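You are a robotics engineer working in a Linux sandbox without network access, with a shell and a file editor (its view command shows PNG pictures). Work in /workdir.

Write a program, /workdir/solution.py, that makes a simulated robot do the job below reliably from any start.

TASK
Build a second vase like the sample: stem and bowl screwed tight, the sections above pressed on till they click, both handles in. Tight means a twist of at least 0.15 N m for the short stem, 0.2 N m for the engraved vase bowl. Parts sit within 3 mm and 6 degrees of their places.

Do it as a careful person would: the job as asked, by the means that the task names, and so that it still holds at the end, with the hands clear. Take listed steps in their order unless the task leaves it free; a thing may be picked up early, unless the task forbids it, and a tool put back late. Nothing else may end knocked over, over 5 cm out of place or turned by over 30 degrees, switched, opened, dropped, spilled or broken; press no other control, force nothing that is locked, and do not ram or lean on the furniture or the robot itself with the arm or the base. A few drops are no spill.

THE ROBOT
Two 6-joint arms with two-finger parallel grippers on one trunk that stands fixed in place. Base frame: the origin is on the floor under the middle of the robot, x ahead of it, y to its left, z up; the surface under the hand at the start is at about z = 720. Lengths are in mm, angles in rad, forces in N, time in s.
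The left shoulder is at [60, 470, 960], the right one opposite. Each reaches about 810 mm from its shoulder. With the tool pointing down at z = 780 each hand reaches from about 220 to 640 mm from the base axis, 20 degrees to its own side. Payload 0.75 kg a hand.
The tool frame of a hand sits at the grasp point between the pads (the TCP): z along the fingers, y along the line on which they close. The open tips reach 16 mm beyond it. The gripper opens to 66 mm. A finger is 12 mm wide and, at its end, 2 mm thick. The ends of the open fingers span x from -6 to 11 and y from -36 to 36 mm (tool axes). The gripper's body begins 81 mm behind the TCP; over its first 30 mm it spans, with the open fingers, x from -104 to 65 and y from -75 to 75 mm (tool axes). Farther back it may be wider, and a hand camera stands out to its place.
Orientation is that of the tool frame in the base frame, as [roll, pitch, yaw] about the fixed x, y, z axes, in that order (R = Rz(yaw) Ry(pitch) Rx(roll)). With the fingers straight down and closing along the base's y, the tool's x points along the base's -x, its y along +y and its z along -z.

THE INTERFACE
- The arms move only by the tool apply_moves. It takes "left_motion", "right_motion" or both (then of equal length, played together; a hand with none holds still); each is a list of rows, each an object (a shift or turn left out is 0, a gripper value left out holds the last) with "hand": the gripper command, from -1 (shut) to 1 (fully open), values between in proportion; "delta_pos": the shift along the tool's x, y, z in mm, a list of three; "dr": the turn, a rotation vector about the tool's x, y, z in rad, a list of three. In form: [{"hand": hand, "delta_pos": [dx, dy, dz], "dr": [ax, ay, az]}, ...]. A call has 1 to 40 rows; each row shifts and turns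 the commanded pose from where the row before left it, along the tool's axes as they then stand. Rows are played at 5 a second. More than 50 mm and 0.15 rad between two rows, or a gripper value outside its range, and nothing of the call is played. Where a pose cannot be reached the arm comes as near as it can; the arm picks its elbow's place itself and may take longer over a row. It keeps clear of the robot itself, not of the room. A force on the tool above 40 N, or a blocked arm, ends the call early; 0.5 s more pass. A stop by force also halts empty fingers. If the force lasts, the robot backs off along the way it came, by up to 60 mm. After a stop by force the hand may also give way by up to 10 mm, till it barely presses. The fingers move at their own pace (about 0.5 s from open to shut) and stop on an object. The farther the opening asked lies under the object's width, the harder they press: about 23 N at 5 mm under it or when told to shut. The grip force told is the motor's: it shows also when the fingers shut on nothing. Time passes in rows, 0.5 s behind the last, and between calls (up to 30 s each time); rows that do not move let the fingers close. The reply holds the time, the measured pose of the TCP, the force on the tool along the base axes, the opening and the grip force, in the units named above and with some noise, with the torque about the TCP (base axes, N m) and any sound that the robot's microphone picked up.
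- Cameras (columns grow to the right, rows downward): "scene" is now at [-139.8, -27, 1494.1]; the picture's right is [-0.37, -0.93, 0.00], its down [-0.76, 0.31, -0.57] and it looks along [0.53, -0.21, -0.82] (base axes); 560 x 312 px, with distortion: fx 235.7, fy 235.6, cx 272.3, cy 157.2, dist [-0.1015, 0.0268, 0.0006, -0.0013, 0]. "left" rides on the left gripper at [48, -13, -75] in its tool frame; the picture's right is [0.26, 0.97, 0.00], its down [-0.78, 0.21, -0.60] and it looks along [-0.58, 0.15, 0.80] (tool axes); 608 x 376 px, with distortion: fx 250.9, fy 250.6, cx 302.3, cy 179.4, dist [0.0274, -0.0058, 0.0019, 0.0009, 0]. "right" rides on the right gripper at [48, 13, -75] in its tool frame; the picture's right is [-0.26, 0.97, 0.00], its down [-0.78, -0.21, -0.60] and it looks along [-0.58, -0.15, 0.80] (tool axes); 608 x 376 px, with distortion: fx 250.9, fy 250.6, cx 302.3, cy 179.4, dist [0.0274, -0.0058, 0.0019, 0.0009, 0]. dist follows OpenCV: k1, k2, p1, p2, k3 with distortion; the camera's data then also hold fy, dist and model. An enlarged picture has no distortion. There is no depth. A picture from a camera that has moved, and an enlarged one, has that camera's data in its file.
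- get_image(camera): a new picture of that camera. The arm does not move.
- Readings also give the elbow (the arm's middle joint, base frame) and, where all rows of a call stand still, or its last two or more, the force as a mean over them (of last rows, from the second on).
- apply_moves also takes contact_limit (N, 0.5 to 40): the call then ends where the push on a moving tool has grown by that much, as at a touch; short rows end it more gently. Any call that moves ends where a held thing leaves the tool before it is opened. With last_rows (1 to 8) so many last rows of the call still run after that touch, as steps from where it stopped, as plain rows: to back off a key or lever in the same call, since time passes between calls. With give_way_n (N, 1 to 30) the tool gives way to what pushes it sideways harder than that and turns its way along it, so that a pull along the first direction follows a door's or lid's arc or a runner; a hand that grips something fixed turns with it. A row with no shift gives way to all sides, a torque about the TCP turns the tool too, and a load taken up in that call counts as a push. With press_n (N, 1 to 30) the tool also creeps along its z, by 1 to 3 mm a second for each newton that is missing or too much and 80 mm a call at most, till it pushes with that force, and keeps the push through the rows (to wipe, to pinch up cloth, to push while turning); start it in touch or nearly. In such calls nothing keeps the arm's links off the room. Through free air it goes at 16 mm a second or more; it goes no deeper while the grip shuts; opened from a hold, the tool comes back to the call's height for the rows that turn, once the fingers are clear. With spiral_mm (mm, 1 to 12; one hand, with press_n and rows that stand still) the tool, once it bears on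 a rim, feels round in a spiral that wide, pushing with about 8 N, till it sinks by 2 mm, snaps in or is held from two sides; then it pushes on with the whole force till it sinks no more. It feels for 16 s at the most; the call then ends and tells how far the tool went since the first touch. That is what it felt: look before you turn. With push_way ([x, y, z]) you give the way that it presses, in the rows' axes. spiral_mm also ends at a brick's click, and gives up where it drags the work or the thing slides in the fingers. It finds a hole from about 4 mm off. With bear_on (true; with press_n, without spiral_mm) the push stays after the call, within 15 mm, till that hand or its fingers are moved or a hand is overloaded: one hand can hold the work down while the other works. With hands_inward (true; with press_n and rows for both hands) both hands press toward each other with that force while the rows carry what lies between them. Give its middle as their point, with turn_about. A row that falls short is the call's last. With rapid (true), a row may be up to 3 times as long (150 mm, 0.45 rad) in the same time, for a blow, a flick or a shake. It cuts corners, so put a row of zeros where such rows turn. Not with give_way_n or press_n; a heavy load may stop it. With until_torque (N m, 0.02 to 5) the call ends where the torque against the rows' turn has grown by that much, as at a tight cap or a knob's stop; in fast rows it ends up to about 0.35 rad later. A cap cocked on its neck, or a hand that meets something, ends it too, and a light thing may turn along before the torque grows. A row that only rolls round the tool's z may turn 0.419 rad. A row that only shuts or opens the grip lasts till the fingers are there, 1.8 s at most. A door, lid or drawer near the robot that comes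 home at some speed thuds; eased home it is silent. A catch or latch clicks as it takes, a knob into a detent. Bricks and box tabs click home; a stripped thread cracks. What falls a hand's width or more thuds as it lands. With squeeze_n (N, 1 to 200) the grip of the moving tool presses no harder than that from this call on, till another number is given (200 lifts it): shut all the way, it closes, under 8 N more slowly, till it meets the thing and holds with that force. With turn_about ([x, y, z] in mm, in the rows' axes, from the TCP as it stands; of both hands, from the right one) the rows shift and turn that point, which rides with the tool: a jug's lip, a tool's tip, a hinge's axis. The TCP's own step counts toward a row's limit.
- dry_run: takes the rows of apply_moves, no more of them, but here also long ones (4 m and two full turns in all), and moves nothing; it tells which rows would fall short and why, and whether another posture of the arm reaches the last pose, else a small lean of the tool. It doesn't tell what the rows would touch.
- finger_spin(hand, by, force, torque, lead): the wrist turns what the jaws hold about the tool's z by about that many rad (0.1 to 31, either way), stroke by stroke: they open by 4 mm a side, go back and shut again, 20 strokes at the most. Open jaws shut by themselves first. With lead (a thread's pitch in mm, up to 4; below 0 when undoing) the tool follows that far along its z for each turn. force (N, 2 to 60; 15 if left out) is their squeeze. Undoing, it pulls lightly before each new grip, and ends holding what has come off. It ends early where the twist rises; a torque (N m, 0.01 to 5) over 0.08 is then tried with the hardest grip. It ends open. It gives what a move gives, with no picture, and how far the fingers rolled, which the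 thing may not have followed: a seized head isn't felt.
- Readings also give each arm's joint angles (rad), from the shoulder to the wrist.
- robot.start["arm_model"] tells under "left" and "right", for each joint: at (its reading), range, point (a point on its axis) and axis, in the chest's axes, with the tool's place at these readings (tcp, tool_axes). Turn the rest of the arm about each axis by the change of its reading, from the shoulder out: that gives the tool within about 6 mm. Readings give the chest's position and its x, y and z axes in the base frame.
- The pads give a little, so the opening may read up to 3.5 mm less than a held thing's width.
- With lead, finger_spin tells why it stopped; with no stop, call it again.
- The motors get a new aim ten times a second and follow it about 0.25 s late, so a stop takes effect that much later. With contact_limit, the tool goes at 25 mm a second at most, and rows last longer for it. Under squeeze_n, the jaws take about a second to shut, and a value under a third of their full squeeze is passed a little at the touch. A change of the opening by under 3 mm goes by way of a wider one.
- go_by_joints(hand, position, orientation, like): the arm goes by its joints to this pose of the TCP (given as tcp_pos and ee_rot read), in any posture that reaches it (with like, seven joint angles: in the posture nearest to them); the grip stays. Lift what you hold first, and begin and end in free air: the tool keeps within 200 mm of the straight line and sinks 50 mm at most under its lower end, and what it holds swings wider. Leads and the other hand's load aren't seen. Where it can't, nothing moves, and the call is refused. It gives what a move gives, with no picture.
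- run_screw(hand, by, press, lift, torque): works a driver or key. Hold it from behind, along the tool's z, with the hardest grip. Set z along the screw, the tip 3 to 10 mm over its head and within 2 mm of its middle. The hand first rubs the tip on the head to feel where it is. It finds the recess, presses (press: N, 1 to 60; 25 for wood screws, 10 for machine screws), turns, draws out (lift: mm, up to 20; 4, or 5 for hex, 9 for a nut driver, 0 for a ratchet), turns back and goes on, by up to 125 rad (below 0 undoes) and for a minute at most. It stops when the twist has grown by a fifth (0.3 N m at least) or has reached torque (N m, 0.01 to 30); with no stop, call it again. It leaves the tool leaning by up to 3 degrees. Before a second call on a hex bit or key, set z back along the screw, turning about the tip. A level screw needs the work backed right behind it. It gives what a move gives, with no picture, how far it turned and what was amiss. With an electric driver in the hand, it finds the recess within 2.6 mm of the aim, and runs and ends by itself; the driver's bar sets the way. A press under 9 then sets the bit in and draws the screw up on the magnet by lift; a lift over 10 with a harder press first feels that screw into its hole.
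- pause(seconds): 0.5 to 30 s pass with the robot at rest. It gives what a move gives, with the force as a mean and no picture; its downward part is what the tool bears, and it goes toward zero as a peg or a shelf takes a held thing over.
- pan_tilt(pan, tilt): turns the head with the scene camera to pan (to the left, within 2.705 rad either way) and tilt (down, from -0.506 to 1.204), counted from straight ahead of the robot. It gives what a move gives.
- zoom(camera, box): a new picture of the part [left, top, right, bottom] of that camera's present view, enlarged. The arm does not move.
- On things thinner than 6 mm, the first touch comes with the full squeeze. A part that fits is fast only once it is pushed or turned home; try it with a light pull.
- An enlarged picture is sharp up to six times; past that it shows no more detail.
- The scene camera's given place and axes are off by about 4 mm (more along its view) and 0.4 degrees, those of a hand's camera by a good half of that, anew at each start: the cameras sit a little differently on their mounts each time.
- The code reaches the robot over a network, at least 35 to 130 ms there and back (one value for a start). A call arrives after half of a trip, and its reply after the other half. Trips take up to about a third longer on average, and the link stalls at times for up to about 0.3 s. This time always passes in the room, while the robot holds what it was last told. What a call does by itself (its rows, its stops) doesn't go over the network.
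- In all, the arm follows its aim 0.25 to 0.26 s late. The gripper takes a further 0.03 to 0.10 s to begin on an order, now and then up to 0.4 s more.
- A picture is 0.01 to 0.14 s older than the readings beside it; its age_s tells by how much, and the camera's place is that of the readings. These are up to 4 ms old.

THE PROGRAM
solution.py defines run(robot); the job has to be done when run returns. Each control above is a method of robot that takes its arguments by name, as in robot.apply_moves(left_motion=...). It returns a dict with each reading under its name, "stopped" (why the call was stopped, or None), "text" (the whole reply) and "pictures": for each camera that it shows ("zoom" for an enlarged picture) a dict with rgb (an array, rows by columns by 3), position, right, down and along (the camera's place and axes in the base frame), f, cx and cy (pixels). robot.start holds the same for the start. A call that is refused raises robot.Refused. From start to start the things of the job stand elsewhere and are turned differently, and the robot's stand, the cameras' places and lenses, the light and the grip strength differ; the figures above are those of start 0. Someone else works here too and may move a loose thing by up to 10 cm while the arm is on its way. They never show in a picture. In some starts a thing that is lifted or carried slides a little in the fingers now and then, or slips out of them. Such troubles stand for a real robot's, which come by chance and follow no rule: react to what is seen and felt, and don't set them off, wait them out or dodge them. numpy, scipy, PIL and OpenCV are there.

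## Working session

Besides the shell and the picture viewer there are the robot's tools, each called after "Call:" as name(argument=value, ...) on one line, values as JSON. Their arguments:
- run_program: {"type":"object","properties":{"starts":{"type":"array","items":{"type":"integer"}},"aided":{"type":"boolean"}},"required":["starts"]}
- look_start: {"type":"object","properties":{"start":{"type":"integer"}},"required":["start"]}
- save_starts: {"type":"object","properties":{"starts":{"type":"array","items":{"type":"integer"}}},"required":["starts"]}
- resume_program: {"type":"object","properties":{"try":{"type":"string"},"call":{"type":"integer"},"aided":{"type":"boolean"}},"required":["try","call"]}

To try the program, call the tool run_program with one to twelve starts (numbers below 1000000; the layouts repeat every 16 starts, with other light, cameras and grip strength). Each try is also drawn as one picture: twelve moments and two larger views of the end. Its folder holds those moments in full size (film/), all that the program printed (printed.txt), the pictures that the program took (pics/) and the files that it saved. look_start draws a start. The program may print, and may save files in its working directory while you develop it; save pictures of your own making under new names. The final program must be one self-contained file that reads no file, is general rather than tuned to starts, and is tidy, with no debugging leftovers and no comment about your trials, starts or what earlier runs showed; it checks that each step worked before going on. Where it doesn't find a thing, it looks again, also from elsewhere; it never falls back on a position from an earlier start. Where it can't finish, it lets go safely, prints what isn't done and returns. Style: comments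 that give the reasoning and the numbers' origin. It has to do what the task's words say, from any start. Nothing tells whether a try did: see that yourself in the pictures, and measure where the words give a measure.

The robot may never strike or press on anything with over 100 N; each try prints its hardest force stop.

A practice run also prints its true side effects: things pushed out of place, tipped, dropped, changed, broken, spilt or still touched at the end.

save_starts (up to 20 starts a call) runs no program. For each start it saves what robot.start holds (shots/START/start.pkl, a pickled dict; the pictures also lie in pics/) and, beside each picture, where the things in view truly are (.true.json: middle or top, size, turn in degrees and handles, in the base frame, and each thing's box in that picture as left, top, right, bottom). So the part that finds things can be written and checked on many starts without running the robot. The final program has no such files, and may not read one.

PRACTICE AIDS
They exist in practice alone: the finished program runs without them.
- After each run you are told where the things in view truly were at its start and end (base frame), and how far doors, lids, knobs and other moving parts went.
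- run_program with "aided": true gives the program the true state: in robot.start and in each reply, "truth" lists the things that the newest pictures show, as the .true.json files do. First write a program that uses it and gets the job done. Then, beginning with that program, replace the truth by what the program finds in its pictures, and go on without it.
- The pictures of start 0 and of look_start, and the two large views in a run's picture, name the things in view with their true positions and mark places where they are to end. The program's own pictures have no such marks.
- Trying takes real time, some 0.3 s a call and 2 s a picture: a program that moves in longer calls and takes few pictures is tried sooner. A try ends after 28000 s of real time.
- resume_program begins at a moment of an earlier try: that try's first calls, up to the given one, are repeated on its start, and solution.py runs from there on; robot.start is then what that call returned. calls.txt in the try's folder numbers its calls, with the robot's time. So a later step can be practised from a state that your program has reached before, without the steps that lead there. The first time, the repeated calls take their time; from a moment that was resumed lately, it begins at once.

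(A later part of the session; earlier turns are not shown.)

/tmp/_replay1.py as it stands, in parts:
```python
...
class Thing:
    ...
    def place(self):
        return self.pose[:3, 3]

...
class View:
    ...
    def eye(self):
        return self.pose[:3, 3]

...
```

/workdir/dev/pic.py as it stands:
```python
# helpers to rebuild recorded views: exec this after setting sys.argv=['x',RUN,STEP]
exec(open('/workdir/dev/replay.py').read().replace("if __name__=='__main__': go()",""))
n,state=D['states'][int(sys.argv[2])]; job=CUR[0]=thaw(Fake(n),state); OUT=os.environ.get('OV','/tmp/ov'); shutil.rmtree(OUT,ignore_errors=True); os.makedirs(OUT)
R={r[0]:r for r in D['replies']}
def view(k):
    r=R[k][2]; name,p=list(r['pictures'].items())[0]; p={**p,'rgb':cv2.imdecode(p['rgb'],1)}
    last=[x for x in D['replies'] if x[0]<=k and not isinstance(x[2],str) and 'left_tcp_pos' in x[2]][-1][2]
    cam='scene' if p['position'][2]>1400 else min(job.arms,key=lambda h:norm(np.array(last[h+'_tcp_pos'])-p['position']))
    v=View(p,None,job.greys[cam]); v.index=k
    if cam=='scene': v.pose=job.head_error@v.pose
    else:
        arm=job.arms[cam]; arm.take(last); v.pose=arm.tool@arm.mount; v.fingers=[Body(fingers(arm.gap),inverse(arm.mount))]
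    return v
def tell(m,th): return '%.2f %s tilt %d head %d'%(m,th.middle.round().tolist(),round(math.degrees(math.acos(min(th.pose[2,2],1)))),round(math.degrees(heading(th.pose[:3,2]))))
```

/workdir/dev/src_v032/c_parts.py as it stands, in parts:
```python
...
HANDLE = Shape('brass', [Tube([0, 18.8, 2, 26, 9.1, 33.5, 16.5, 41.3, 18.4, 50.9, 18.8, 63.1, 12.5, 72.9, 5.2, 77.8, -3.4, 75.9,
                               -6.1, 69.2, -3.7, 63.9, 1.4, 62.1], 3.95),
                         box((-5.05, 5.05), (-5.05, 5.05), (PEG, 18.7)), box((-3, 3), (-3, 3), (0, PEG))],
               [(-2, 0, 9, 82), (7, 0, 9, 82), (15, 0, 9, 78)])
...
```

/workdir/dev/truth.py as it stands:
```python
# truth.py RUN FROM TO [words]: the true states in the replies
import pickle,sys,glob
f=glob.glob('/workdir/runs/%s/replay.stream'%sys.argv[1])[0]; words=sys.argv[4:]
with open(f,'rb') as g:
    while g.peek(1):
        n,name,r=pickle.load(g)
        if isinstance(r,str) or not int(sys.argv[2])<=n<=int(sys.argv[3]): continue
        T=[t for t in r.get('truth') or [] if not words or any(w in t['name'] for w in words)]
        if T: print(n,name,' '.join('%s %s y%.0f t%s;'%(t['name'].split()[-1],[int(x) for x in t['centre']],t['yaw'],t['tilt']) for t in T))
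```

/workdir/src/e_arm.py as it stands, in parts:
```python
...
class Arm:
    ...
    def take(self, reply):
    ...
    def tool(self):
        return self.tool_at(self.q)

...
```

```bash
cd /workdir; awk '$1>=695 && $1<=800' runs/032_start8/log.txt | grep -v "confirm [sbf]" | cut -c1-200; echo;  awk '$1>=456 && $1<=660' runs/032_start12/log.txt | grep -v "confirm [sbfmk]" | cut -c1-170 | head -70
```

```text
 695 1363  TROUBLE dropped on purpose _dropping < add_handle < logged
 695 1363  RECOVER
 705 1384    seek found [('handle', [334.0, -34.0, 725.0], 'tilt 87')] missing []
 705 1384   examine handle {}
 709 1432    joint 2 views 0.84@91 0.46@107 0.31@121 0.29@70 0.24@115 0.23@80 0.22@105
 709 1432    seek found [('handle', [332.0, -32.0, 725.0], 'tilt 91')] missing []
 713 1472    watch right True moved far 240 slope 0.16
 716 1474     observe first vase 692:0.83 top 319:0.86 fing 0.38 vase [-2.4  4.2  3.4] cam [-1.9  4.4  1.1] rel [ 0.27 -0.02] z 244.4 tilt 1.0
 719 1480       settle 3 calls [-0.39  0.37 -2.04] [0.2 0.1 0. ] elbow 1.14
 721 1482       lower 9.0 [-0.79  0.59  0.25] F [ 3.5 -4.2  1.1]
 722 1486       close gap 53.4 of 52.1 hold [  3.3    0.4  297.66]
 723 1489       orbit 2.0 [-2.74 -2.24  0.69] F [ 4.  -2.   1.9] tz 0.2 gap 53.8
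 728 1495    lug error 0.05
 728 1495   take handle right lean -1.55 cost 4.5
 731 1507    confirm handle True match 0.68 moved [-0.  -3.   3.9] err 
 734 1513       settle 3 calls [-0.81  0.55 -1.82] [0.  0.1 0.2] elbow 1.10
 738 1519       lower 41.8 [ 0.43  1.91 10.26] F [-4.1 -7.5 14.5]
 738 1519  TROUBLE something is in the way of the right hand lower < lower < seize < seize < take < add_handle
 738 1519  RECOVER
 749 1543    seek found [('handle', [331.0, -35.0, 725.0], 'tilt 88')] missing []
 749 1543   examine handle {}
 753 1587    joint 2 views 0.70@91 0.43@105 0.25@62 0.21@89 0.18@120 0.17@102 0.16@101
 753 1587    seek found [('handle', [329.0, -35.0, 726.0], 'tilt 91')] missing []
 753 1587   take handle right lean 1.36 cost 4.9
 755 1613    confirm handle True match 0.65 moved [-0.7  1.5 -0.3] err 
 759 1620       settle 4 calls [-0.26  0.29 -0.12] [ 0.1  0.  -0.1] elbow 1.31
 763 1626       lower 40.1 [-0.98  1.45  9.87] F [-4.2 -7.4 14.5]
 763 1626  TROUBLE something is in the way of the right hand lower < lower < seize < seize < take < add_handle
 763 1626  RECOVER
 772 1639    seek found [('handle', [332.0, -33.0, 725.0], 'tilt 88')] missing []
 772 1639   examine handle {}
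 779 1693    joint 3 views 0.68@91 0.39@100 0.25@116 0.22@96 0.21@87 0.17@79 0.17@86
 779 1693    seek found [('handle', [331.0, -31.0, 726.0], 'tilt 91')] missing []
 779 1693   take handle right lean -1.36 cost 4.6
 782 1732    confirm handle True match 0.71 moved [-1.6 -0.8  1. ] err 
 789 1744       settle 7 calls [ 0.05  0.38 -0.8 ] [ 0.2  0.1 -0.1] elbow 1.29
 793 1750       lower 40.8 [-0.84  0.16  8.56] F [-2.  -3.5 11.7]
 793 1750  TROUBLE something is in the way of the right hand lower < lower < seize < seize < take < add_handle
 793 1750  RECOVER

 456  841  TROUBLE dropped on purpose _dropping < add < logged
 456  841  RECOVER
 466  860    seek found [('neck', [393.0, 395.0, 731.0], 'tilt 91')] missing []
 466  860   examine neck {'centre': [386.0, 393.0, 732.0], 'yaw': -29.0, 'tilt': 93}
 472  881    joint 3 views 0.81@94 0.80@93 0.17@95 0.12@90 0.09@99 0.08@99 0.07@100
 472  881    seek found [('neck', [392.0, 396.0, 733.0], 'tilt 94')] missing []
 472  881   take neck left lean 1.43 cost 4.5
 474  892    confirm neck True match 0.81 moved [ 0.7 -0.1 -2.4] err [ -2.8 -16.2]
 477  896       settle 3 calls [-0.06  0.31 -1.58] [-0.   0.1  0. ] elbow 2.14
 482  904       lower 41.6 [-1.62 -0.02 -0.42] F [-0.8  0.4  1.4]
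 483  905       close gap 23.8 of 22.9 hold [16.66 -1.55 13.51]
 484  907   hand_over neck from left
 485  907       regard 0.92 [ 0.38  2.1  -0.68] [-0.3  2.2  2.4]
 485  907    meeting cost 3.8 [ 371.46  -47.68 1035.85] [-0.19 -0.95 -0.23]
 485  907       skim 121 load height 32 max 296 end 296
 488  924       regard 0.94 [ 0.14  0.02 -0.01] [-0.   0.1 -0.2]
 490  931       track 0.88 [ 2.33 -2.47 -2.62] [1.6 0.5 0.8]
 491  931       disagree [ 2.1  -2.95 -2.23] [1.8 0.2 0.8] change [ 2.1  -2.95 -2.23] last 0.74 [289. 188.]
 493  937       track 0.84 [-0.01  0.48 -0.1 ] [-0.   0.1  0.1]
 494  937       disagree [ 2.11 -2.48 -2.4 ] [1.8 0.3 0.8] change [ 0.    0.53 -0.16] last 0.82 [281. 227.]
 496  941       track 0.85 [ 0.21 -0.17  0.33] [ 0.  -0.1 -0. ]
 497  941       disagree [ 2.29 -2.77 -2.04] [1.9 0.2 0.8] change [ 0.17 -0.25  0.36] last 0.84 [225. 210.]
 501  952       close gap 35.3 of 22.9 hold None
 501  952  TROUBLE the fingers stopped at 35 mm instead of 23 close_on < close_on < hand_over < hand_over < retrieve < fetch
 501  952  RECOVER
 503  956   hand_over neck from left
 504  956       regard 0.94 [ 0.16 -0.11 -0.04] [ 0.   0.1 -0.8]
 504  956    meeting cost 4.3 [381.91  89.14 990.67] [ 0.13 -0.86 -0.49]
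 505  964       skim 56 load height 299 max 299 end 249
 507  972       regard 0.85 [-0.79  0.16  1.37] [-0.  -1.2  0.2]
 510  981       track 0.86 [-0.18  0.53 -3.57] [2.2 0.9 0.7]
 511  981       disagree [-0.14  0.77 -3.56] [1.4 0.7 0.6] change [-0.14  0.77 -3.56] last 0.66 [295. 143.]
 513  985       track 0.84 [ 0.49 -0.41  0.18] [0.9 0.  0.1]
 514  985       disagree [ 0.37  0.52 -3.42] [2.1 0.7 0.8] change [ 0.51 -0.25  0.13] last 0.75 [269. 151.]
 516  988       track 0.88 [0.08 0.32 0.62] [ 0.4  0.2 -0.2]
 517  988       disagree [ 0.45  0.9  -2.81] [2.4 0.9 0.7] change [0.09 0.38 0.61] last 0.79 [220. 145.]
 520  998       close gap 35.1 of 22.9 hold None
 520  998  TROUBLE the fingers stopped at 35 mm instead of 23 close_on < close_on < hand_over < hand_over < retrieve < fetch
 520  998  RECOVER
 522 1002   hand_over neck from left
 523 1002       regard 0.85 [0.03 0.01 0.04] [-0.   0.1 -0.1]
 523 1002    meeting cost 4.1 [ 343.02  101.4  1052.34] [-0.18 -0.92 -0.36]
 525 1013       skim 23 load height 254 max 313 end 313
 527 1017       regard 0.95 [ 0.86 -0.17 -1.39] [-0.1  1.6 -0.2]
 530 1027       track 0.81 [ 1.19 -2.21 -3.23] [1.7 0.1 1.1]
 531 1027       disagree [ 1.17 -2.3  -3.35] [1.2 0.4 0.6] change [ 1.17 -2.3  -3.35] last 0.84 [290. 259.]
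 533 1032       track 0.87 [0.22 0.27 0.07] [ 0.4 -0.1  0.3]
 534 1032       disagree [ 1.05 -2.61 -3.06] [1.8 0.  0.9] change [-0.12 -0.31  0.3 ] last 0.81 [261. 227.]
 536 1035       track 0.86 [0.22 0.7  0.35] [-0.3  0.4 -0. ]
 537 1035       disagree [ 0.88 -2.55 -2.56] [1.9 0.  1. ] change [-0.17  0.05  0.5 ] last 0.78 [233. 202.]
 539 1044       close gap 35.4 of 22.9 hold None
 539 1044  RECOVER
 541 1048   hand_over neck from left
 542 1048       regard 0.95 [ 0.04 -0.01 -0.09] [-0.  -0.1 -0. ]
 542 1048    meeting cost 4.8 [487.41   3.54 971.34] [-0.27 -0.87 -0.42]
 543 1058       skim 89 load height 312 max 312 end 237
 546 1069       regard 0.94 [ 0.04  0.03 -0.1 ] [-0.   0.1 -0. ]
 549 1081       track 0.94 [ 4.34 -4.87  1.12] [1.2 0.2 0.7]
 550 1081       disagree [ 4.24 -4.91  1.13] [1.2 0.1 0.9] change [ 4.24 -4.91  1.13] last 0.71 [286. 181.]
 552 1087       track 0.87 [-0.62 -0.19  0.08] [-0.2 -0.1  0. ]
 553 1087       disagree [ 3.66 -5.07  1.17] [1.  0.  0.9] change [-0.58 -0.17  0.05] last 0.80 [273. 180.]
 555 1091       track 0.88 [-0.05 -0.14  0.14] [-0.1 -0.1  0.1]
 556 1091       disagree [ 3.55 -5.23  1.29] [ 1. -0.  1.] change [-0.11 -0.17  0.12] last 0.84 [232. 186.]
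 558 1100       close gap 36.8 of 22.9 hold None
 558 1100  TROUBLE the fingers stopped at 37 mm instead of 23 close_on < close_on < hand_over < hand_over < retrieve < fetch
 558 1100  RECOVER
 560 1104   hand_over neck from left
 561 1104       regard 0.96 [ 0.05  0.   -0.07] [-0. -0. -0.]
 561 1104    meeting cost 4.7 [ 314.38  -77.09 1013.89] [-0.36 -0.79 -0.5 ]
 563 1116       skim 53 load height 230 max 276 end 276
```

```bash
cd /workdir; sed -n 235,391p src/d_vision.py; sed -n '/^class Thing/,$p' src/b_shapes.py
```

```text
        found = (weight * (np.abs(place - (J @ step)[:, None]) < 2 * noise[:, None] + 0.3)).max(1) > 0.12
        counts = np.c_[np.bincount(owner.astype(int), minlength=len(bodies)), np.bincount(owner.astype(int), found, len(bodies))]
    return counts


def share(counts):
    """The part of some bodies' contour points that found an edge; 0 if hardly any are in view."""
    points, found = np.reshape(counts, (-1, 2)).sum(0)
    return found / max(points, 25)


def best_shift(view, bodies, scene, reach):
    """The shift in the picture, up to `reach` pixels, that best puts the bodies' colours inside their outlines.

    Returns the shift and a score, which is near 1 where the colour ends all along the outline.
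    """
    shrink = int(max(reach / 20, view.scale(bodies[0].pose[:3, 3]) / 1.5)) + 1
    steps = np.arange(-int(reach / shrink), int(reach / shrink) + 1)
    shifts = np.stack(np.meshgrid(steps, steps), -1).reshape(-1, 2)
    score, count = np.zeros(len(shifts)), 0
    for body in bodies:
        outline = Outline(view, body, scene, 3 * shrink)
        uv, normal = (outline.uv[outline.rim] + 0.5) / shrink - 0.5, outline.normal[outline.rim]
        if len(uv):
            inner, outer = (sample(view.like(outline.colour, shrink), shifts[:, None] + uv + side * normal) for side in (-1.6, 1.6))
            score += np.sum(np.maximum(inner - outer, -0.2) + 0.15 * inner, axis=1)
            count += len(uv)
    score = score / max(count, 12) - 0.05 * np.sum(shifts ** 2, axis=1) * (shrink / max(reach, 1)) ** 2
    return shifts[score.argmax()] * shrink, score.max()


def drift(view, bodies, scene, P, reach):
    """How far (mm, up to `reach`, across the view) some bodies near P show from where they are thought to be."""
    shift, score = best_shift(view, bodies, scene, reach * view.scale(P))
    return view.pose[:3, :2] @ shift / view.scale(P) * (score > 0.2)


def track(view, bodies, P, reach):
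    """Fits some bodies, as one piece that is up to `reach` mm off the point P, to a view. Returns the match and their motion."""
    mover = Mover(P, reach / 2, 0.08)
    mover.advance(np.r_[drift(view, bodies, bodies, P, reach), 0, 0, 0])
    counts = fit([(view, None)], [Body(body.shape, body.pose, mover) for body in bodies], (max(reach / 3, 4), 3, 2, 1.4, 1))
    return share(counts), mover.motion


# ---------------------------------------------------------------- finding things on the table

def slide_onto(view, thing, others, reach):
    """Slides a thing over the table, by up to `reach` mm, to where the view shows its colours. Returns the score."""
    bodies, P = thing.bodies(), thing.middle
    shift, score = best_shift(view, bodies, bodies + others, reach * view.scale(P))
    thing.pose = shifted(thing.pose, view.ground(view.project(P) + shift, P[2]) - P)
    return score


def exposure(view, thing, others):
    """The length of a thing's contour that a view shows, and what part that is of the length with nothing in the way."""
    bodies = thing.bodies()
    P = np.concatenate([Outline(view, body, bodies, max(4 * view.scale(thing.middle), 1), False).P for body in bodies])
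    count = np.sum(~hidden(P, view.eye, others + view.screens))
    return 4 * count, count / max(len(P), 1)


def best_view(views, thing, others):
    return max(views, key=lambda view: view.scale(thing.middle) * exposure(view, thing, others)[0] ** 3)


def pin_down(views, thing, others):
    """Fits a thing at rest to some views. Returns how well it matches them, from 0 to about 1."""
    tilt = 0.1 if thing.fallen or thing.perched else 0.004
    mover = Mover(thing.middle, (4, 4, 3 if thing.perched else 1), (tilt, tilt, 0.15))
    views = [copy.copy(view) for view in views]     # the first is trusted, the others may be a little off
    cameras = [None] + [Mover(thing.middle, 2, 0.002) for _ in views[1:]]
    counts = fit(list(zip(views, cameras)), thing.bodies(mover) + others, (4, 2.5, 1.5, 1))
    thing.pose = mover.motion @ thing.pose
    bodies = thing.bodies()
    return share(counts) * np.mean([best_shift(view, bodies, bodies + others, 0)[1] * min(exposure(view, thing, others)[1] / 0.7, 1)
                                    for view in views])


def enough(thing):
    """Right parts match by 0.5 to 0.9 and wrong ones by less; in a stack fewer edges show."""
    return 0.48 if len(thing.pieces) == 1 else 0.3


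def spots(view, colour):
    """The pixels round which a view shows most of a colour."""
    mass = cv2.GaussianBlur(view.like(colour, 2), (0, 0), 3)
    peaks = (mass == cv2.dilate(mass, np.ones((13, 13)))) & (mass > 0.25)
    return cv2.connectedComponentsWithStats(np.uint8(peaks))[3][1:] * 2 + 0.5


def turns(fold, radius):
    """Turns about the vertical that move a point at that radius by 16 mm at most: a fit finds the rest."""
    count = int(2 * math.pi / fold * radius / 16) + 1 if fold else 1
    return [rot(UP * 2 * math.pi / max(fold, 1) * k / count) for k in range(count)]


def overlap(thing, others):
    """Whether a thing would stand in one of some others. It may lean on a piece that cannot be mistaken for it."""
    first, colours = np.array(thing.posts()), {shape.colour for shape, _ in thing.pieces}
    for other in others:
        for shape, place in other.pieces:
            second = np.array(Thing([(shape, place)], other.pose).posts())
            apart = np.linalg.norm(first[:, None, :2] - second[:, :2], axis=-1)
            if (apart < (0.7 if shape.colour in colours else 0.3) * (first[:, None, 2] + second[:, 2])).any():
                return True
    return False


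def candidates(views, pieces, known, allowed, tumbled, jointly):
    """Poses in which the views may show a thing, as (match, thing), each fitted to all views jointly or to the best one."""
    others = [body for thing in known for body in thing.bodies(drawn=False)]
    trunk = [piece for piece in pieces if piece[0] is not HANDLE] or pieces
    handles = pieces[len(trunk):]
    # One piece's colour leads the search: copper if there is any, since little else has it.
    shape, place = next((piece for piece in trunk if piece[0].colour == 'copper'), trunk[0])
    rests = RESTS[shape] if tumbled and len(pieces) == 1 and shape in RESTS else [np.eye(4)]
    starts = [frame(R=R) @ rest for rest in rests
              for R in (turns(shape.fold, shape.radius) if abs(rest[2, 2]) > 0.99 else turns(1, 45))]
    level = TABLE + np.mean([apply(rest @ place, UP * shape.height / 2)[2] for rest in rests])
    seen = [(view, view.ground(uv, level), norm(uv / view.size - 0.5)) for view in views for uv in spots(view, shape.colour)]
    rough, tried, chosen = [], [], []
    for view, P, _ in sorted(seen, key=lambda spot: spot[2]):
        if allowed(P) and all(norm(P - Q) > 0.5 * shape.radius for Q in tried) \
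                and not hidden(P[None] + UP * shape.height / 2, view.eye, others + view.screens)[0]:
            tried.append(P)
            for start in starts:
                thing = Thing(trunk, shifted(start, [*P[:2], TABLE]))
                rough.append((slide_onto(view, thing, others, max(shape.radius, shape.height / 2) + 8), thing))
    for score, thing in sorted(rough, key=lambda pair: -pair[0]):
        if score > 0.25 and len(chosen) < 4 * len(rests) and not overlap(thing, known) and all(
                norm(thing.place - other.place) > 8 or norm(thing.pose[:3, 2] - other.pose[:3, 2]) > 0.4 for other in chosen):
            chosen.append(Thing(pieces, thing.pose))
    for thing in chosen:
        view = best_view(views, thing, others)
        if handles:     # they settle the turn that the rest leaves open
            options = [Thing(handles, thing.pose @ frame(R=R)) for R in (turns(1, 4) if shape.fold else turns(1, 70))]
            thing.pose = max(options, key=lambda o: best_shift(view, o.bodies(), others, 6 * view.scale(o.middle))[1]).pose
        yield pin_down([view] + [other for other in views if jointly and other is not view], thing, others), thing


def search(views, wanted, known, allowed, tumbled, jointly):
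    """Finds the wanted things (name: pieces) in the views, beside the known ones. The best matches are given out first.

    allowed: tells the places to search. tumbled: whether parts may have fallen over.
    jointly: whether the views are close-ups of one place; they never all match as well as the best alone.
    """
    found = {}
    # The big things come first, so that their brass is not taken for loose parts.
    for names in [[name] for name in wanted if len(wanted[name]) > 1] + [[name for name in wanted if len(wanted[name]) == 1]]:
        matches = [(*match, name) for name in names
                   for match in candidates(views, wanted[name], known + list(found.values()), allowed, tumbled, jointly)]
        for match, thing, name in sorted(matches, key=lambda entry: -entry[0]):
            if match > enough(thing) - 0.13 * jointly and name not in found and not overlap(thing, known + list(found.values())):
                found[name] = thing
    return found
class Thing:
    """Shapes that move as one: a list of (shape, its pose in the thing's frame), and the thing's pose."""

    def __init__(self, pieces, pose):
        self.pieces, self.pose = list(pieces), pose

    @property
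    def shape(self):
        return self.pieces[0][0]

    @property
    def place(self):
        return self.pose[:3, 3]

    @property
    def middle(self):
        return apply(self.pose @ self.pieces[0][1], [0, 0, self.shape.height / 2])

    @property
    def fallen(self):
        return self.pose[2, 2] < 0.9

    @property
    def perched(self):
        """Whether it stands on the vase instead of the table."""
        return not self.fallen and self.place[2] > TABLE + 18

    def stand(self, level):
        """Notes that it has been let go of, and stands upright at that level."""
        self.pose = frame([*self.place[:2], level], upright(self.pose, self.place)[:3, :3])

    def bodies(self, mover=None, drawn=True):
        return [Body(shape, self.pose @ place, mover, drawn) for shape, place in self.pieces]

    def posts(self):
        """Upright cylinders (x, y, radius, z of the top) that cover it."""
        if self.fallen:
            return [(x, y, radius, z + radius) for x, y, z, radius in placed(self.shape.balls, self.pose)]
        return [(*apply(body.pose, [x, y, 0])[:2], radius, body.pose[2, 3] + top)
                for body in self.bodies() for x, y, radius, top in body.shape.pillars]
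```

```bash
cd /workdir; ls runs/032_start8/pics | grep -E "^07[23]" | head -30; ls runs/032_start8/pics | tail -5; ls runs/032_start12/pics | wc -l; cat dev/mont.py; grep -n "" runs/032_start8/calls.txt | sed -n 728,740p | cut -c1-150
```

```text
072_zoom.json
072_zoom.png
073_zoom.json
073_zoom.png
982_zoom.png
995_zoom.json
995_zoom.png
998_zoom.json
998_zoom.png
508
import sys, cv2, numpy as np, os
def mont(files, out, cols=4, crop=None, scale=1.0, label=True):
    ims=[]
    for f in files:
        im=cv2.imread(f) if isinstance(f,str) else f
        if crop: im=im[crop[1]:crop[3],crop[0]:crop[2]]
        if scale!=1: im=cv2.resize(im,None,fx=scale,fy=scale,interpolation=cv2.INTER_AREA if scale<1 else cv2.INTER_CUBIC)
        im=im.copy()
        if label and isinstance(f,str): cv2.putText(im,os.path.basename(f)[:-4],(3,12),cv2.FONT_HERSHEY_SIMPLEX,0.4,(0,255,255),1)
        ims.append(im)
    h=max(i.shape[0] for i in ims); w=max(i.shape[1] for i in ims)
    rows=(len(ims)+cols-1)//cols
    M=np.zeros((rows*h,cols*w,3),np.uint8)
    for k,i in enumerate(ims): M[k//cols*h:k//cols*h+i.shape[0],k%cols*w:k%cols*w+i.shape[1]]=i
    cv2.imwrite(out,M)
if __name__=='__main__':
    import argparse
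    a=argparse.ArgumentParser(); a.add_argument('files',nargs='+'); a.add_argument('-o',default='/workdir/pics/m.png'); a.add_argument('-c',type=int,default=4); a.add_argument('--crop',type=int,nargs=4); a.add_argument('-s',type=float,default=1)
    a=a.parse_args(); mont(a.files,a.o,a.c,a.crop,a.s)
728:728 1494.9 s zoom
729:729 1505.2 s apply_moves
730:730 1507.4 s apply_moves
731:731 1507.5 s zoom
732:732 1509.8 s apply_moves
733:733 1511.6 s apply_moves
734:734 1512.8 s apply_moves
735:735 1514.4 s apply_moves
736:736 1516.0 s apply_moves
737:737 1517.5 s apply_moves
738:738 1518.9 s apply_moves
739:739 1520.5 s apply_moves
740:740 1522.9 s apply_moves
```

```bash
cd /workdir; P=runs/032_start8/pics; python3 dev/mont.py $P/707_zoom.png $P/709_zoom.png $P/731_zoom.png $P/755_zoom.png $P/782_zoom.png $(ls $P/70[0-5]_zoom.png | sed -n 3p) -c 3 -s 0.8; ls $P | grep -E "^(70|73|75|78)._" | tr '\n' ' '
```

```text
704_zoom.json 704_zoom.png 706_zoom.json 706_zoom.png 707_zoom.json 707_zoom.png 732_zoom.json 732_zoom.png 752_zoom.json 752_zoom.png 753_zoom.json 753_zoom.png 754_zoom.json 754_zoom.png 755_zoom.json 755_zoom.png 756_zoom.json 756_zoom.png 757_zoom.json 757_zoom.png 781_zoom.json 781_zoom.png 785_zoom.json 785_zoom.png [ WARN:0@0.103] global loadsave.cpp:275 findDecoder imread_('runs/032_start8/pics/709_zoom.png'): can't open/read file: check file path/integrity
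Traceback (most recent call last):
  File "/workdir/dev/mont.py", line 19, in <module>
    a=a.parse_args(); mont(a.files,a.o,a.c,a.crop,a.s)
                      ~~~~^^^^^^^^^^^^^^^^^^^^^^^^^^^^
  File "/workdir/dev/mont.py", line 7, in mont
    if scale!=1: im=cv2.resize(im,None,fx=scale,fy=scale,interpolation=cv2.INTER_AREA if scale<1 else cv2.INTER_CUBIC)
                    ~~~~~~~~~~^^^^^^^^^^^^^^^^^^^^^^^^^^^^^^^^^^^^^^^^^^^^^^^^^^^^^^^^^^^^^^^^^^^^^^^^^^^^^^^^^^^^^^^^
cv2.error: OpenCV(4.12.0) /io/opencv/modules/imgproc/src/resize.cpp:4208: error: (-215:Assertion failed) !ssize.empty() in function 'resize'
```

View /workdir/pics/m.png

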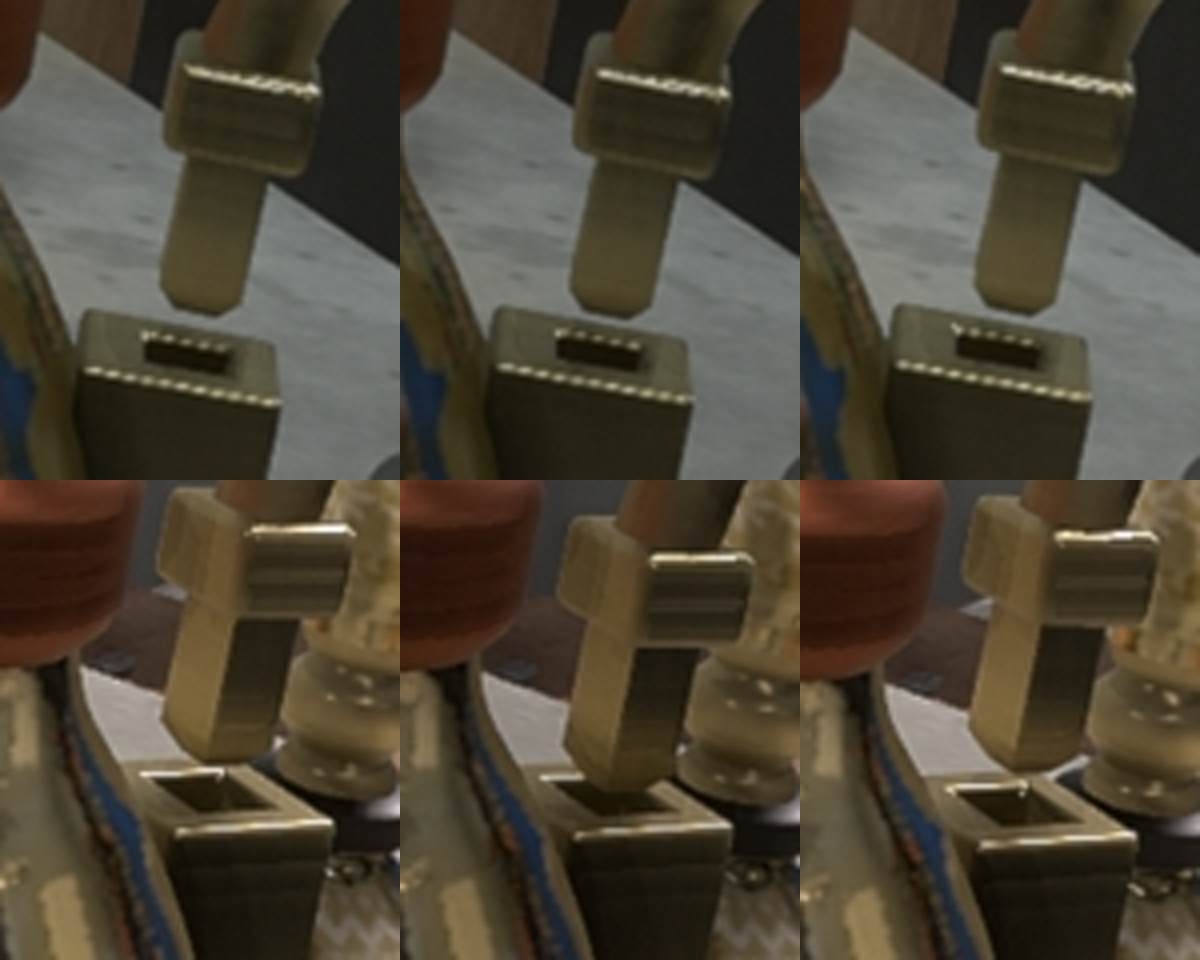

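```bash
cd /workdir; export OMP_NUM_THREADS=1 OPENBLAS_NUM_THREADS=1; cat > dev/t39.py <<'E'
import sys
sys.argv=['x','032_start8','13']
exec(open('/workdir/dev/pic.py').read())
for k in (707,709,731,755,782,):
    v=view(k); cv2.imwrite('/tmp/ov/v%d.png'%k,np.clip(v.rgb,0,255).astype(np.uint8)[:,:,::-1]); print(k,v.eye.round())
for k in range(733,740):
    r=R[k][2]; job.right.take(r); print(k,job.right.tool[:3,3].round(1),job.right.tool[:3,2].round(2),job.right.tool[:3,1].round(2),r['right_wrist_force'],r['right_finger_gap'], 'read', r['right_tcp_pos'])
print(job.right.base, np.degrees(job.right.offsets), [(n,t.place.round()) for n,t in job.things.items()])
E
python3 dev/t39.py; python3 dev/mont.py /tmp/ov/v*.png -c 3 -s 0.8; python3 dev/truth.py 032_start8 700 760 handle | cut -c1-250 | head -12
```

```text
707 [270.  -8. 940.]
709 [ 348. -150.  961.]
731 [311.  40. 887.]
755 [372. -73. 878.]
782 [325.  22. 899.]
733 [339.1 -11.9 783.5] [-0.02 -0.04 -1.  ] [ 0.75  0.66 -0.04] [0.0, 1.3, 0.9] 25.9 read [336.5, -4.8, 778.0]
734 [338.  -11.4 781.7] [-0.02 -0.04 -1.  ] [ 0.75  0.66 -0.04] [1.2, 0.0, 1.8] 25.9 read [335.3, -4.4, 776.3]
735 [337.7 -11.7 771.7] [-0.02 -0.04 -1.  ] [ 0.75  0.66 -0.04] [0.7, 0.6, 0.7] 25.9 read [335.0, -4.8, 766.4]
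736 [336.3 -13.7 758.6] [-0.02 -0.05 -1.  ] [ 0.75  0.66 -0.05] [-2.5, -2.7, 1.0] 25.9 read [333.6, -6.8, 753.2]
737 [336.6 -12.6 750.1] [-0.02 -0.05 -1.  ] [ 0.75  0.66 -0.05] [-3.3, -6.6, 3.9] 26.1 read [334.0, -5.7, 744.6]
738 [338.4  -9.5 750.1] [-0.02 -0.04 -1.  ] [ 0.75  0.66 -0.04] [-4.1, -7.5, 14.5] 26.9 read [335.7, -2.6, 744.7]
739 [341.1  -6.7 750. ] [-0.01 -0.03 -1.  ] [ 0.75  0.66 -0.02] [-1.2, -3.7, 12.6] 47.0 read [338.2, 0.2, 744.8]
[-5.46  3.68  4.33] [-1.4  -0.18  0.19  0.22  1.22  2.93] [('sample', array([ 554., -172.,  723.])), ('block', array([372., -96., 724.])), ('sign', array([ 474., -192.,  723.])), ('foot', array([349., 102., 726.]))]
700 zoom handle [337, -26, 725] y42 t91; handle [343, -99, 773] y-89 t1;
701 zoom handle [337, -26, 725] y42 t91; handle [343, -99, 773] y-89 t1;
702 zoom handle [337, -26, 725] y42 t91; handle [343, -99, 773] y-89 t1;
703 zoom handle [337, -26, 725] y42 t91; handle [343, -99, 773] y-89 t1;
704 zoom handle [337, -26, 725] y42 t91; handle [343, -99, 773] y-89 t1;
705 zoom handle [337, -26, 725] y42 t91; handle [343, -99, 773] y-89 t1;
706 apply_moves handle [337, -26, 725] y42 t91; handle [343, -99, 773] y-89 t1; block [371, -91, 732] y1 t0;
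707 zoom handle [337, -26, 725] y42 t91; handle [343, -99, 773] y-89 t1; block [371, -91, 732] y1 t0;
708 apply_moves handle [337, -26, 725] y42 t91; handle [343, -99, 773] y-89 t1; block [371, -91, 732] y1 t0;
709 zoom handle [337, -26, 725] y42 t91; handle [343, -99, 773] y-89 t1; block [371, -91, 732] y1 t0;
710 apply_moves handle [337, -26, 725] y42 t91; handle [343, -99, 773] y-89 t1; block [371, -91, 732] y1 t0;
711 apply_moves handle [337, -26, 725] y42 t91; handle [343, -99, 773] y-89 t1; block [371, -91, 732] y1 t0;
```

View /workdir/pics/m.png

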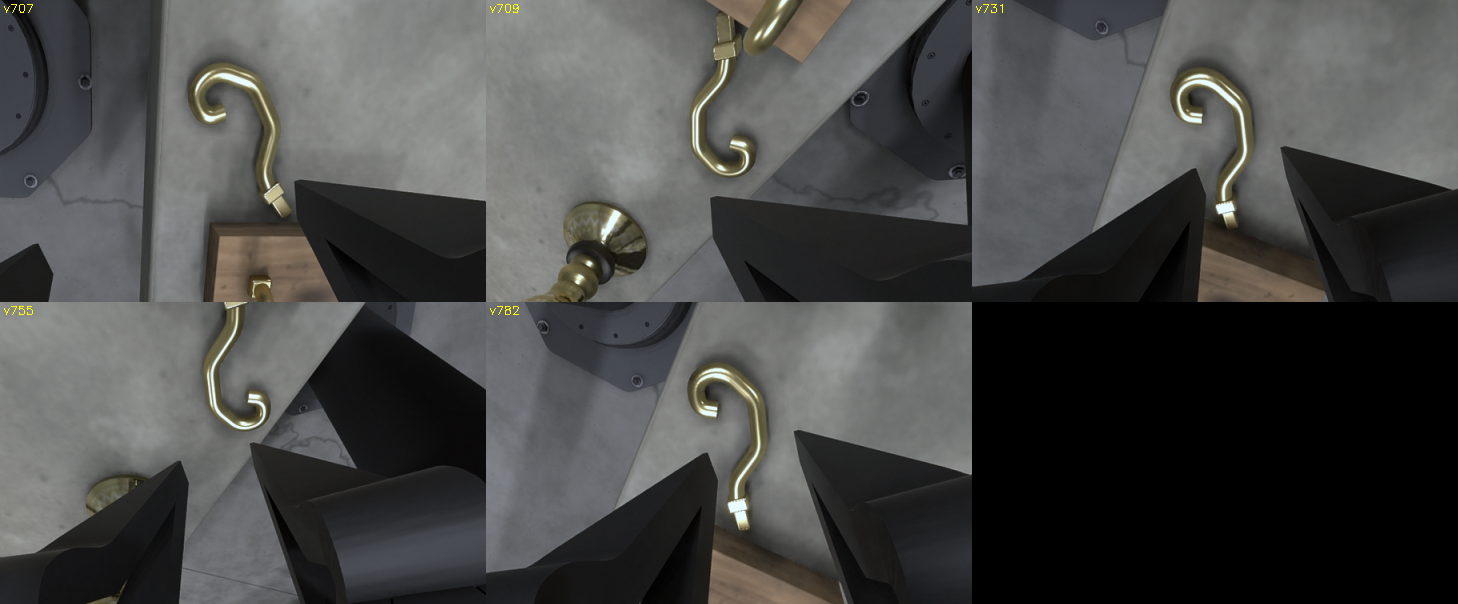

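```bash
cd /workdir; for f in runs/0[23]*_start*/log.txt; do awk -v f=$(dirname $f | cut -d/ -f2) '/STEP/{step=$0; sub(/.*STEP [0-9]+ /,"",step); sub(/ real.*/,"",step)} /skim/{sk=$0; sub(/.*skim/,"",sk)} /TROUBLE.*(left the tool|lost its load)/{r=$0; sub(/.*in row /,"",r); sub(/ .*/,"",r); printf "\n%s %s call %s row %s skim%s: ", f, step, $1, r, sk; want=1; next} want && /(examine|seek found|truth of missing|on top \{)/{x=$0; sub(/^ *[0-9]+ +[0-9]+ +/,"",x); printf "%s | ", substr(x,1,85); if(++want>2) want=0}' $f; done | cut -c1-260; python3 - <<'E'
exec(''.join(open(f).read() for f in ['src/a_geom.py','src/b_shapes.py','src/c_parts.py']))
print(HANDLE.solids[0].path[5:50:7].round(1), len(HANDLE.solids[0].path))
E
```

```text
028_start0 put on the collar call 468 row 20 skim: seek found [('collar', [613.0, 92.0])] missing [] | 
028_start0 put in the second handle call 785 row 3 skim: 
029_start10 put on the shoulder call 426 row 14 skim: seek found [('shoulder', [502.0, 514.0])] missing [] | 
029_start11 put on the collar call 471 row 26 skim: seek found [] missing ['collar'] | seek found [] missing ['collar'] | 
029_start6 put on the stem call 172 row 11 skim: seek found [] missing ['stem'] | seek found [] missing ['stem'] | 
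029_start9 put on the collar call 483 row 9 skim: seek found [('collar', [622.0, 270.0])] missing [] | 
031_start0 prepare the site call 66 row 17 skim 72 load height 9 max 47 end 45: seek found [('foot', [455.0, 13.0, 742.0], 'tilt 0')] missing [] | seek found [('stem', [457.0, -108.0, 733.0], 'tilt 97')] missing [] | 
031_start1 put on the stem call 164 row 20 skim 53 load height 15 max 67 end 65: seek found [('stem', [465.0, 69.0, 733.0], 'tilt 97')] missing [] | examine stem {'centre': [463.0, 73.0, 733.0], 'yaw': -114.0, 'tilt': 98} | 
031_start1 put in the second handle call 918 row  skim 111 load height 33 max 178 end 178: 
031_start11 put in the second handle call 800 row 20 skim none: seek found [('foot', [330.0, 150.0, 738.0], 'tilt 0')] missing [] | 
031_start2 put in the second handle call 695 row 23 skim 23 load height 173 max 293 end 178: seek found [('foot', [344.0, 96.0, 740.0], 'tilt 0')] missing [] | 
032_start36 prepare the site call 52 row 19 skim 39 load height 1 max 74 end 45: seek found [] missing ['foot'] | seek found [] missing ['foot'] | 
032_start38 put on the bowl call 257 row 5 skim 46 load height 11 max 66 end 65: seek found [('bowl', [416.0, -125.0, 746.0], 'tilt 0')] missing [] | examine bowl {'centre': [418.0, -127.0, 748.0], 'yaw': 84.0, 'tilt': 0} | 
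032_start45 put on the shoulder call 402 row 35 skim 70 load height 18 max 165 end 158: seek found [('neck', [408.0, 215.0, 741.0], 'tilt 0'), ('shoulder', [314.0, 209.0, 74 | examine shoulder {'centre': [316.0, 207.0, 745.0], 'yaw': -160.0, 'tilt': 0} | 
032_start45 put on the mouth call 592 row 3 skim 51 load height 20 max 280 end 274: seek found [('mouth', [270.0, -28.0, 742.0], 'tilt 0')] missing [] | examine mouth {'centre': [272.0, -30.0, 743.0], 'yaw': 34.0, 'tilt': 0} | 
[[ 1.1  0.  23.8]
 [ 4.6  0.  29.6]
 [10.1  0.  34.3]
 [15.2  0.  39.2]
 [17.7  0.  45.4]
 [18.6  0.  52.6]
 [19.2  0.  59.7]] 99
```

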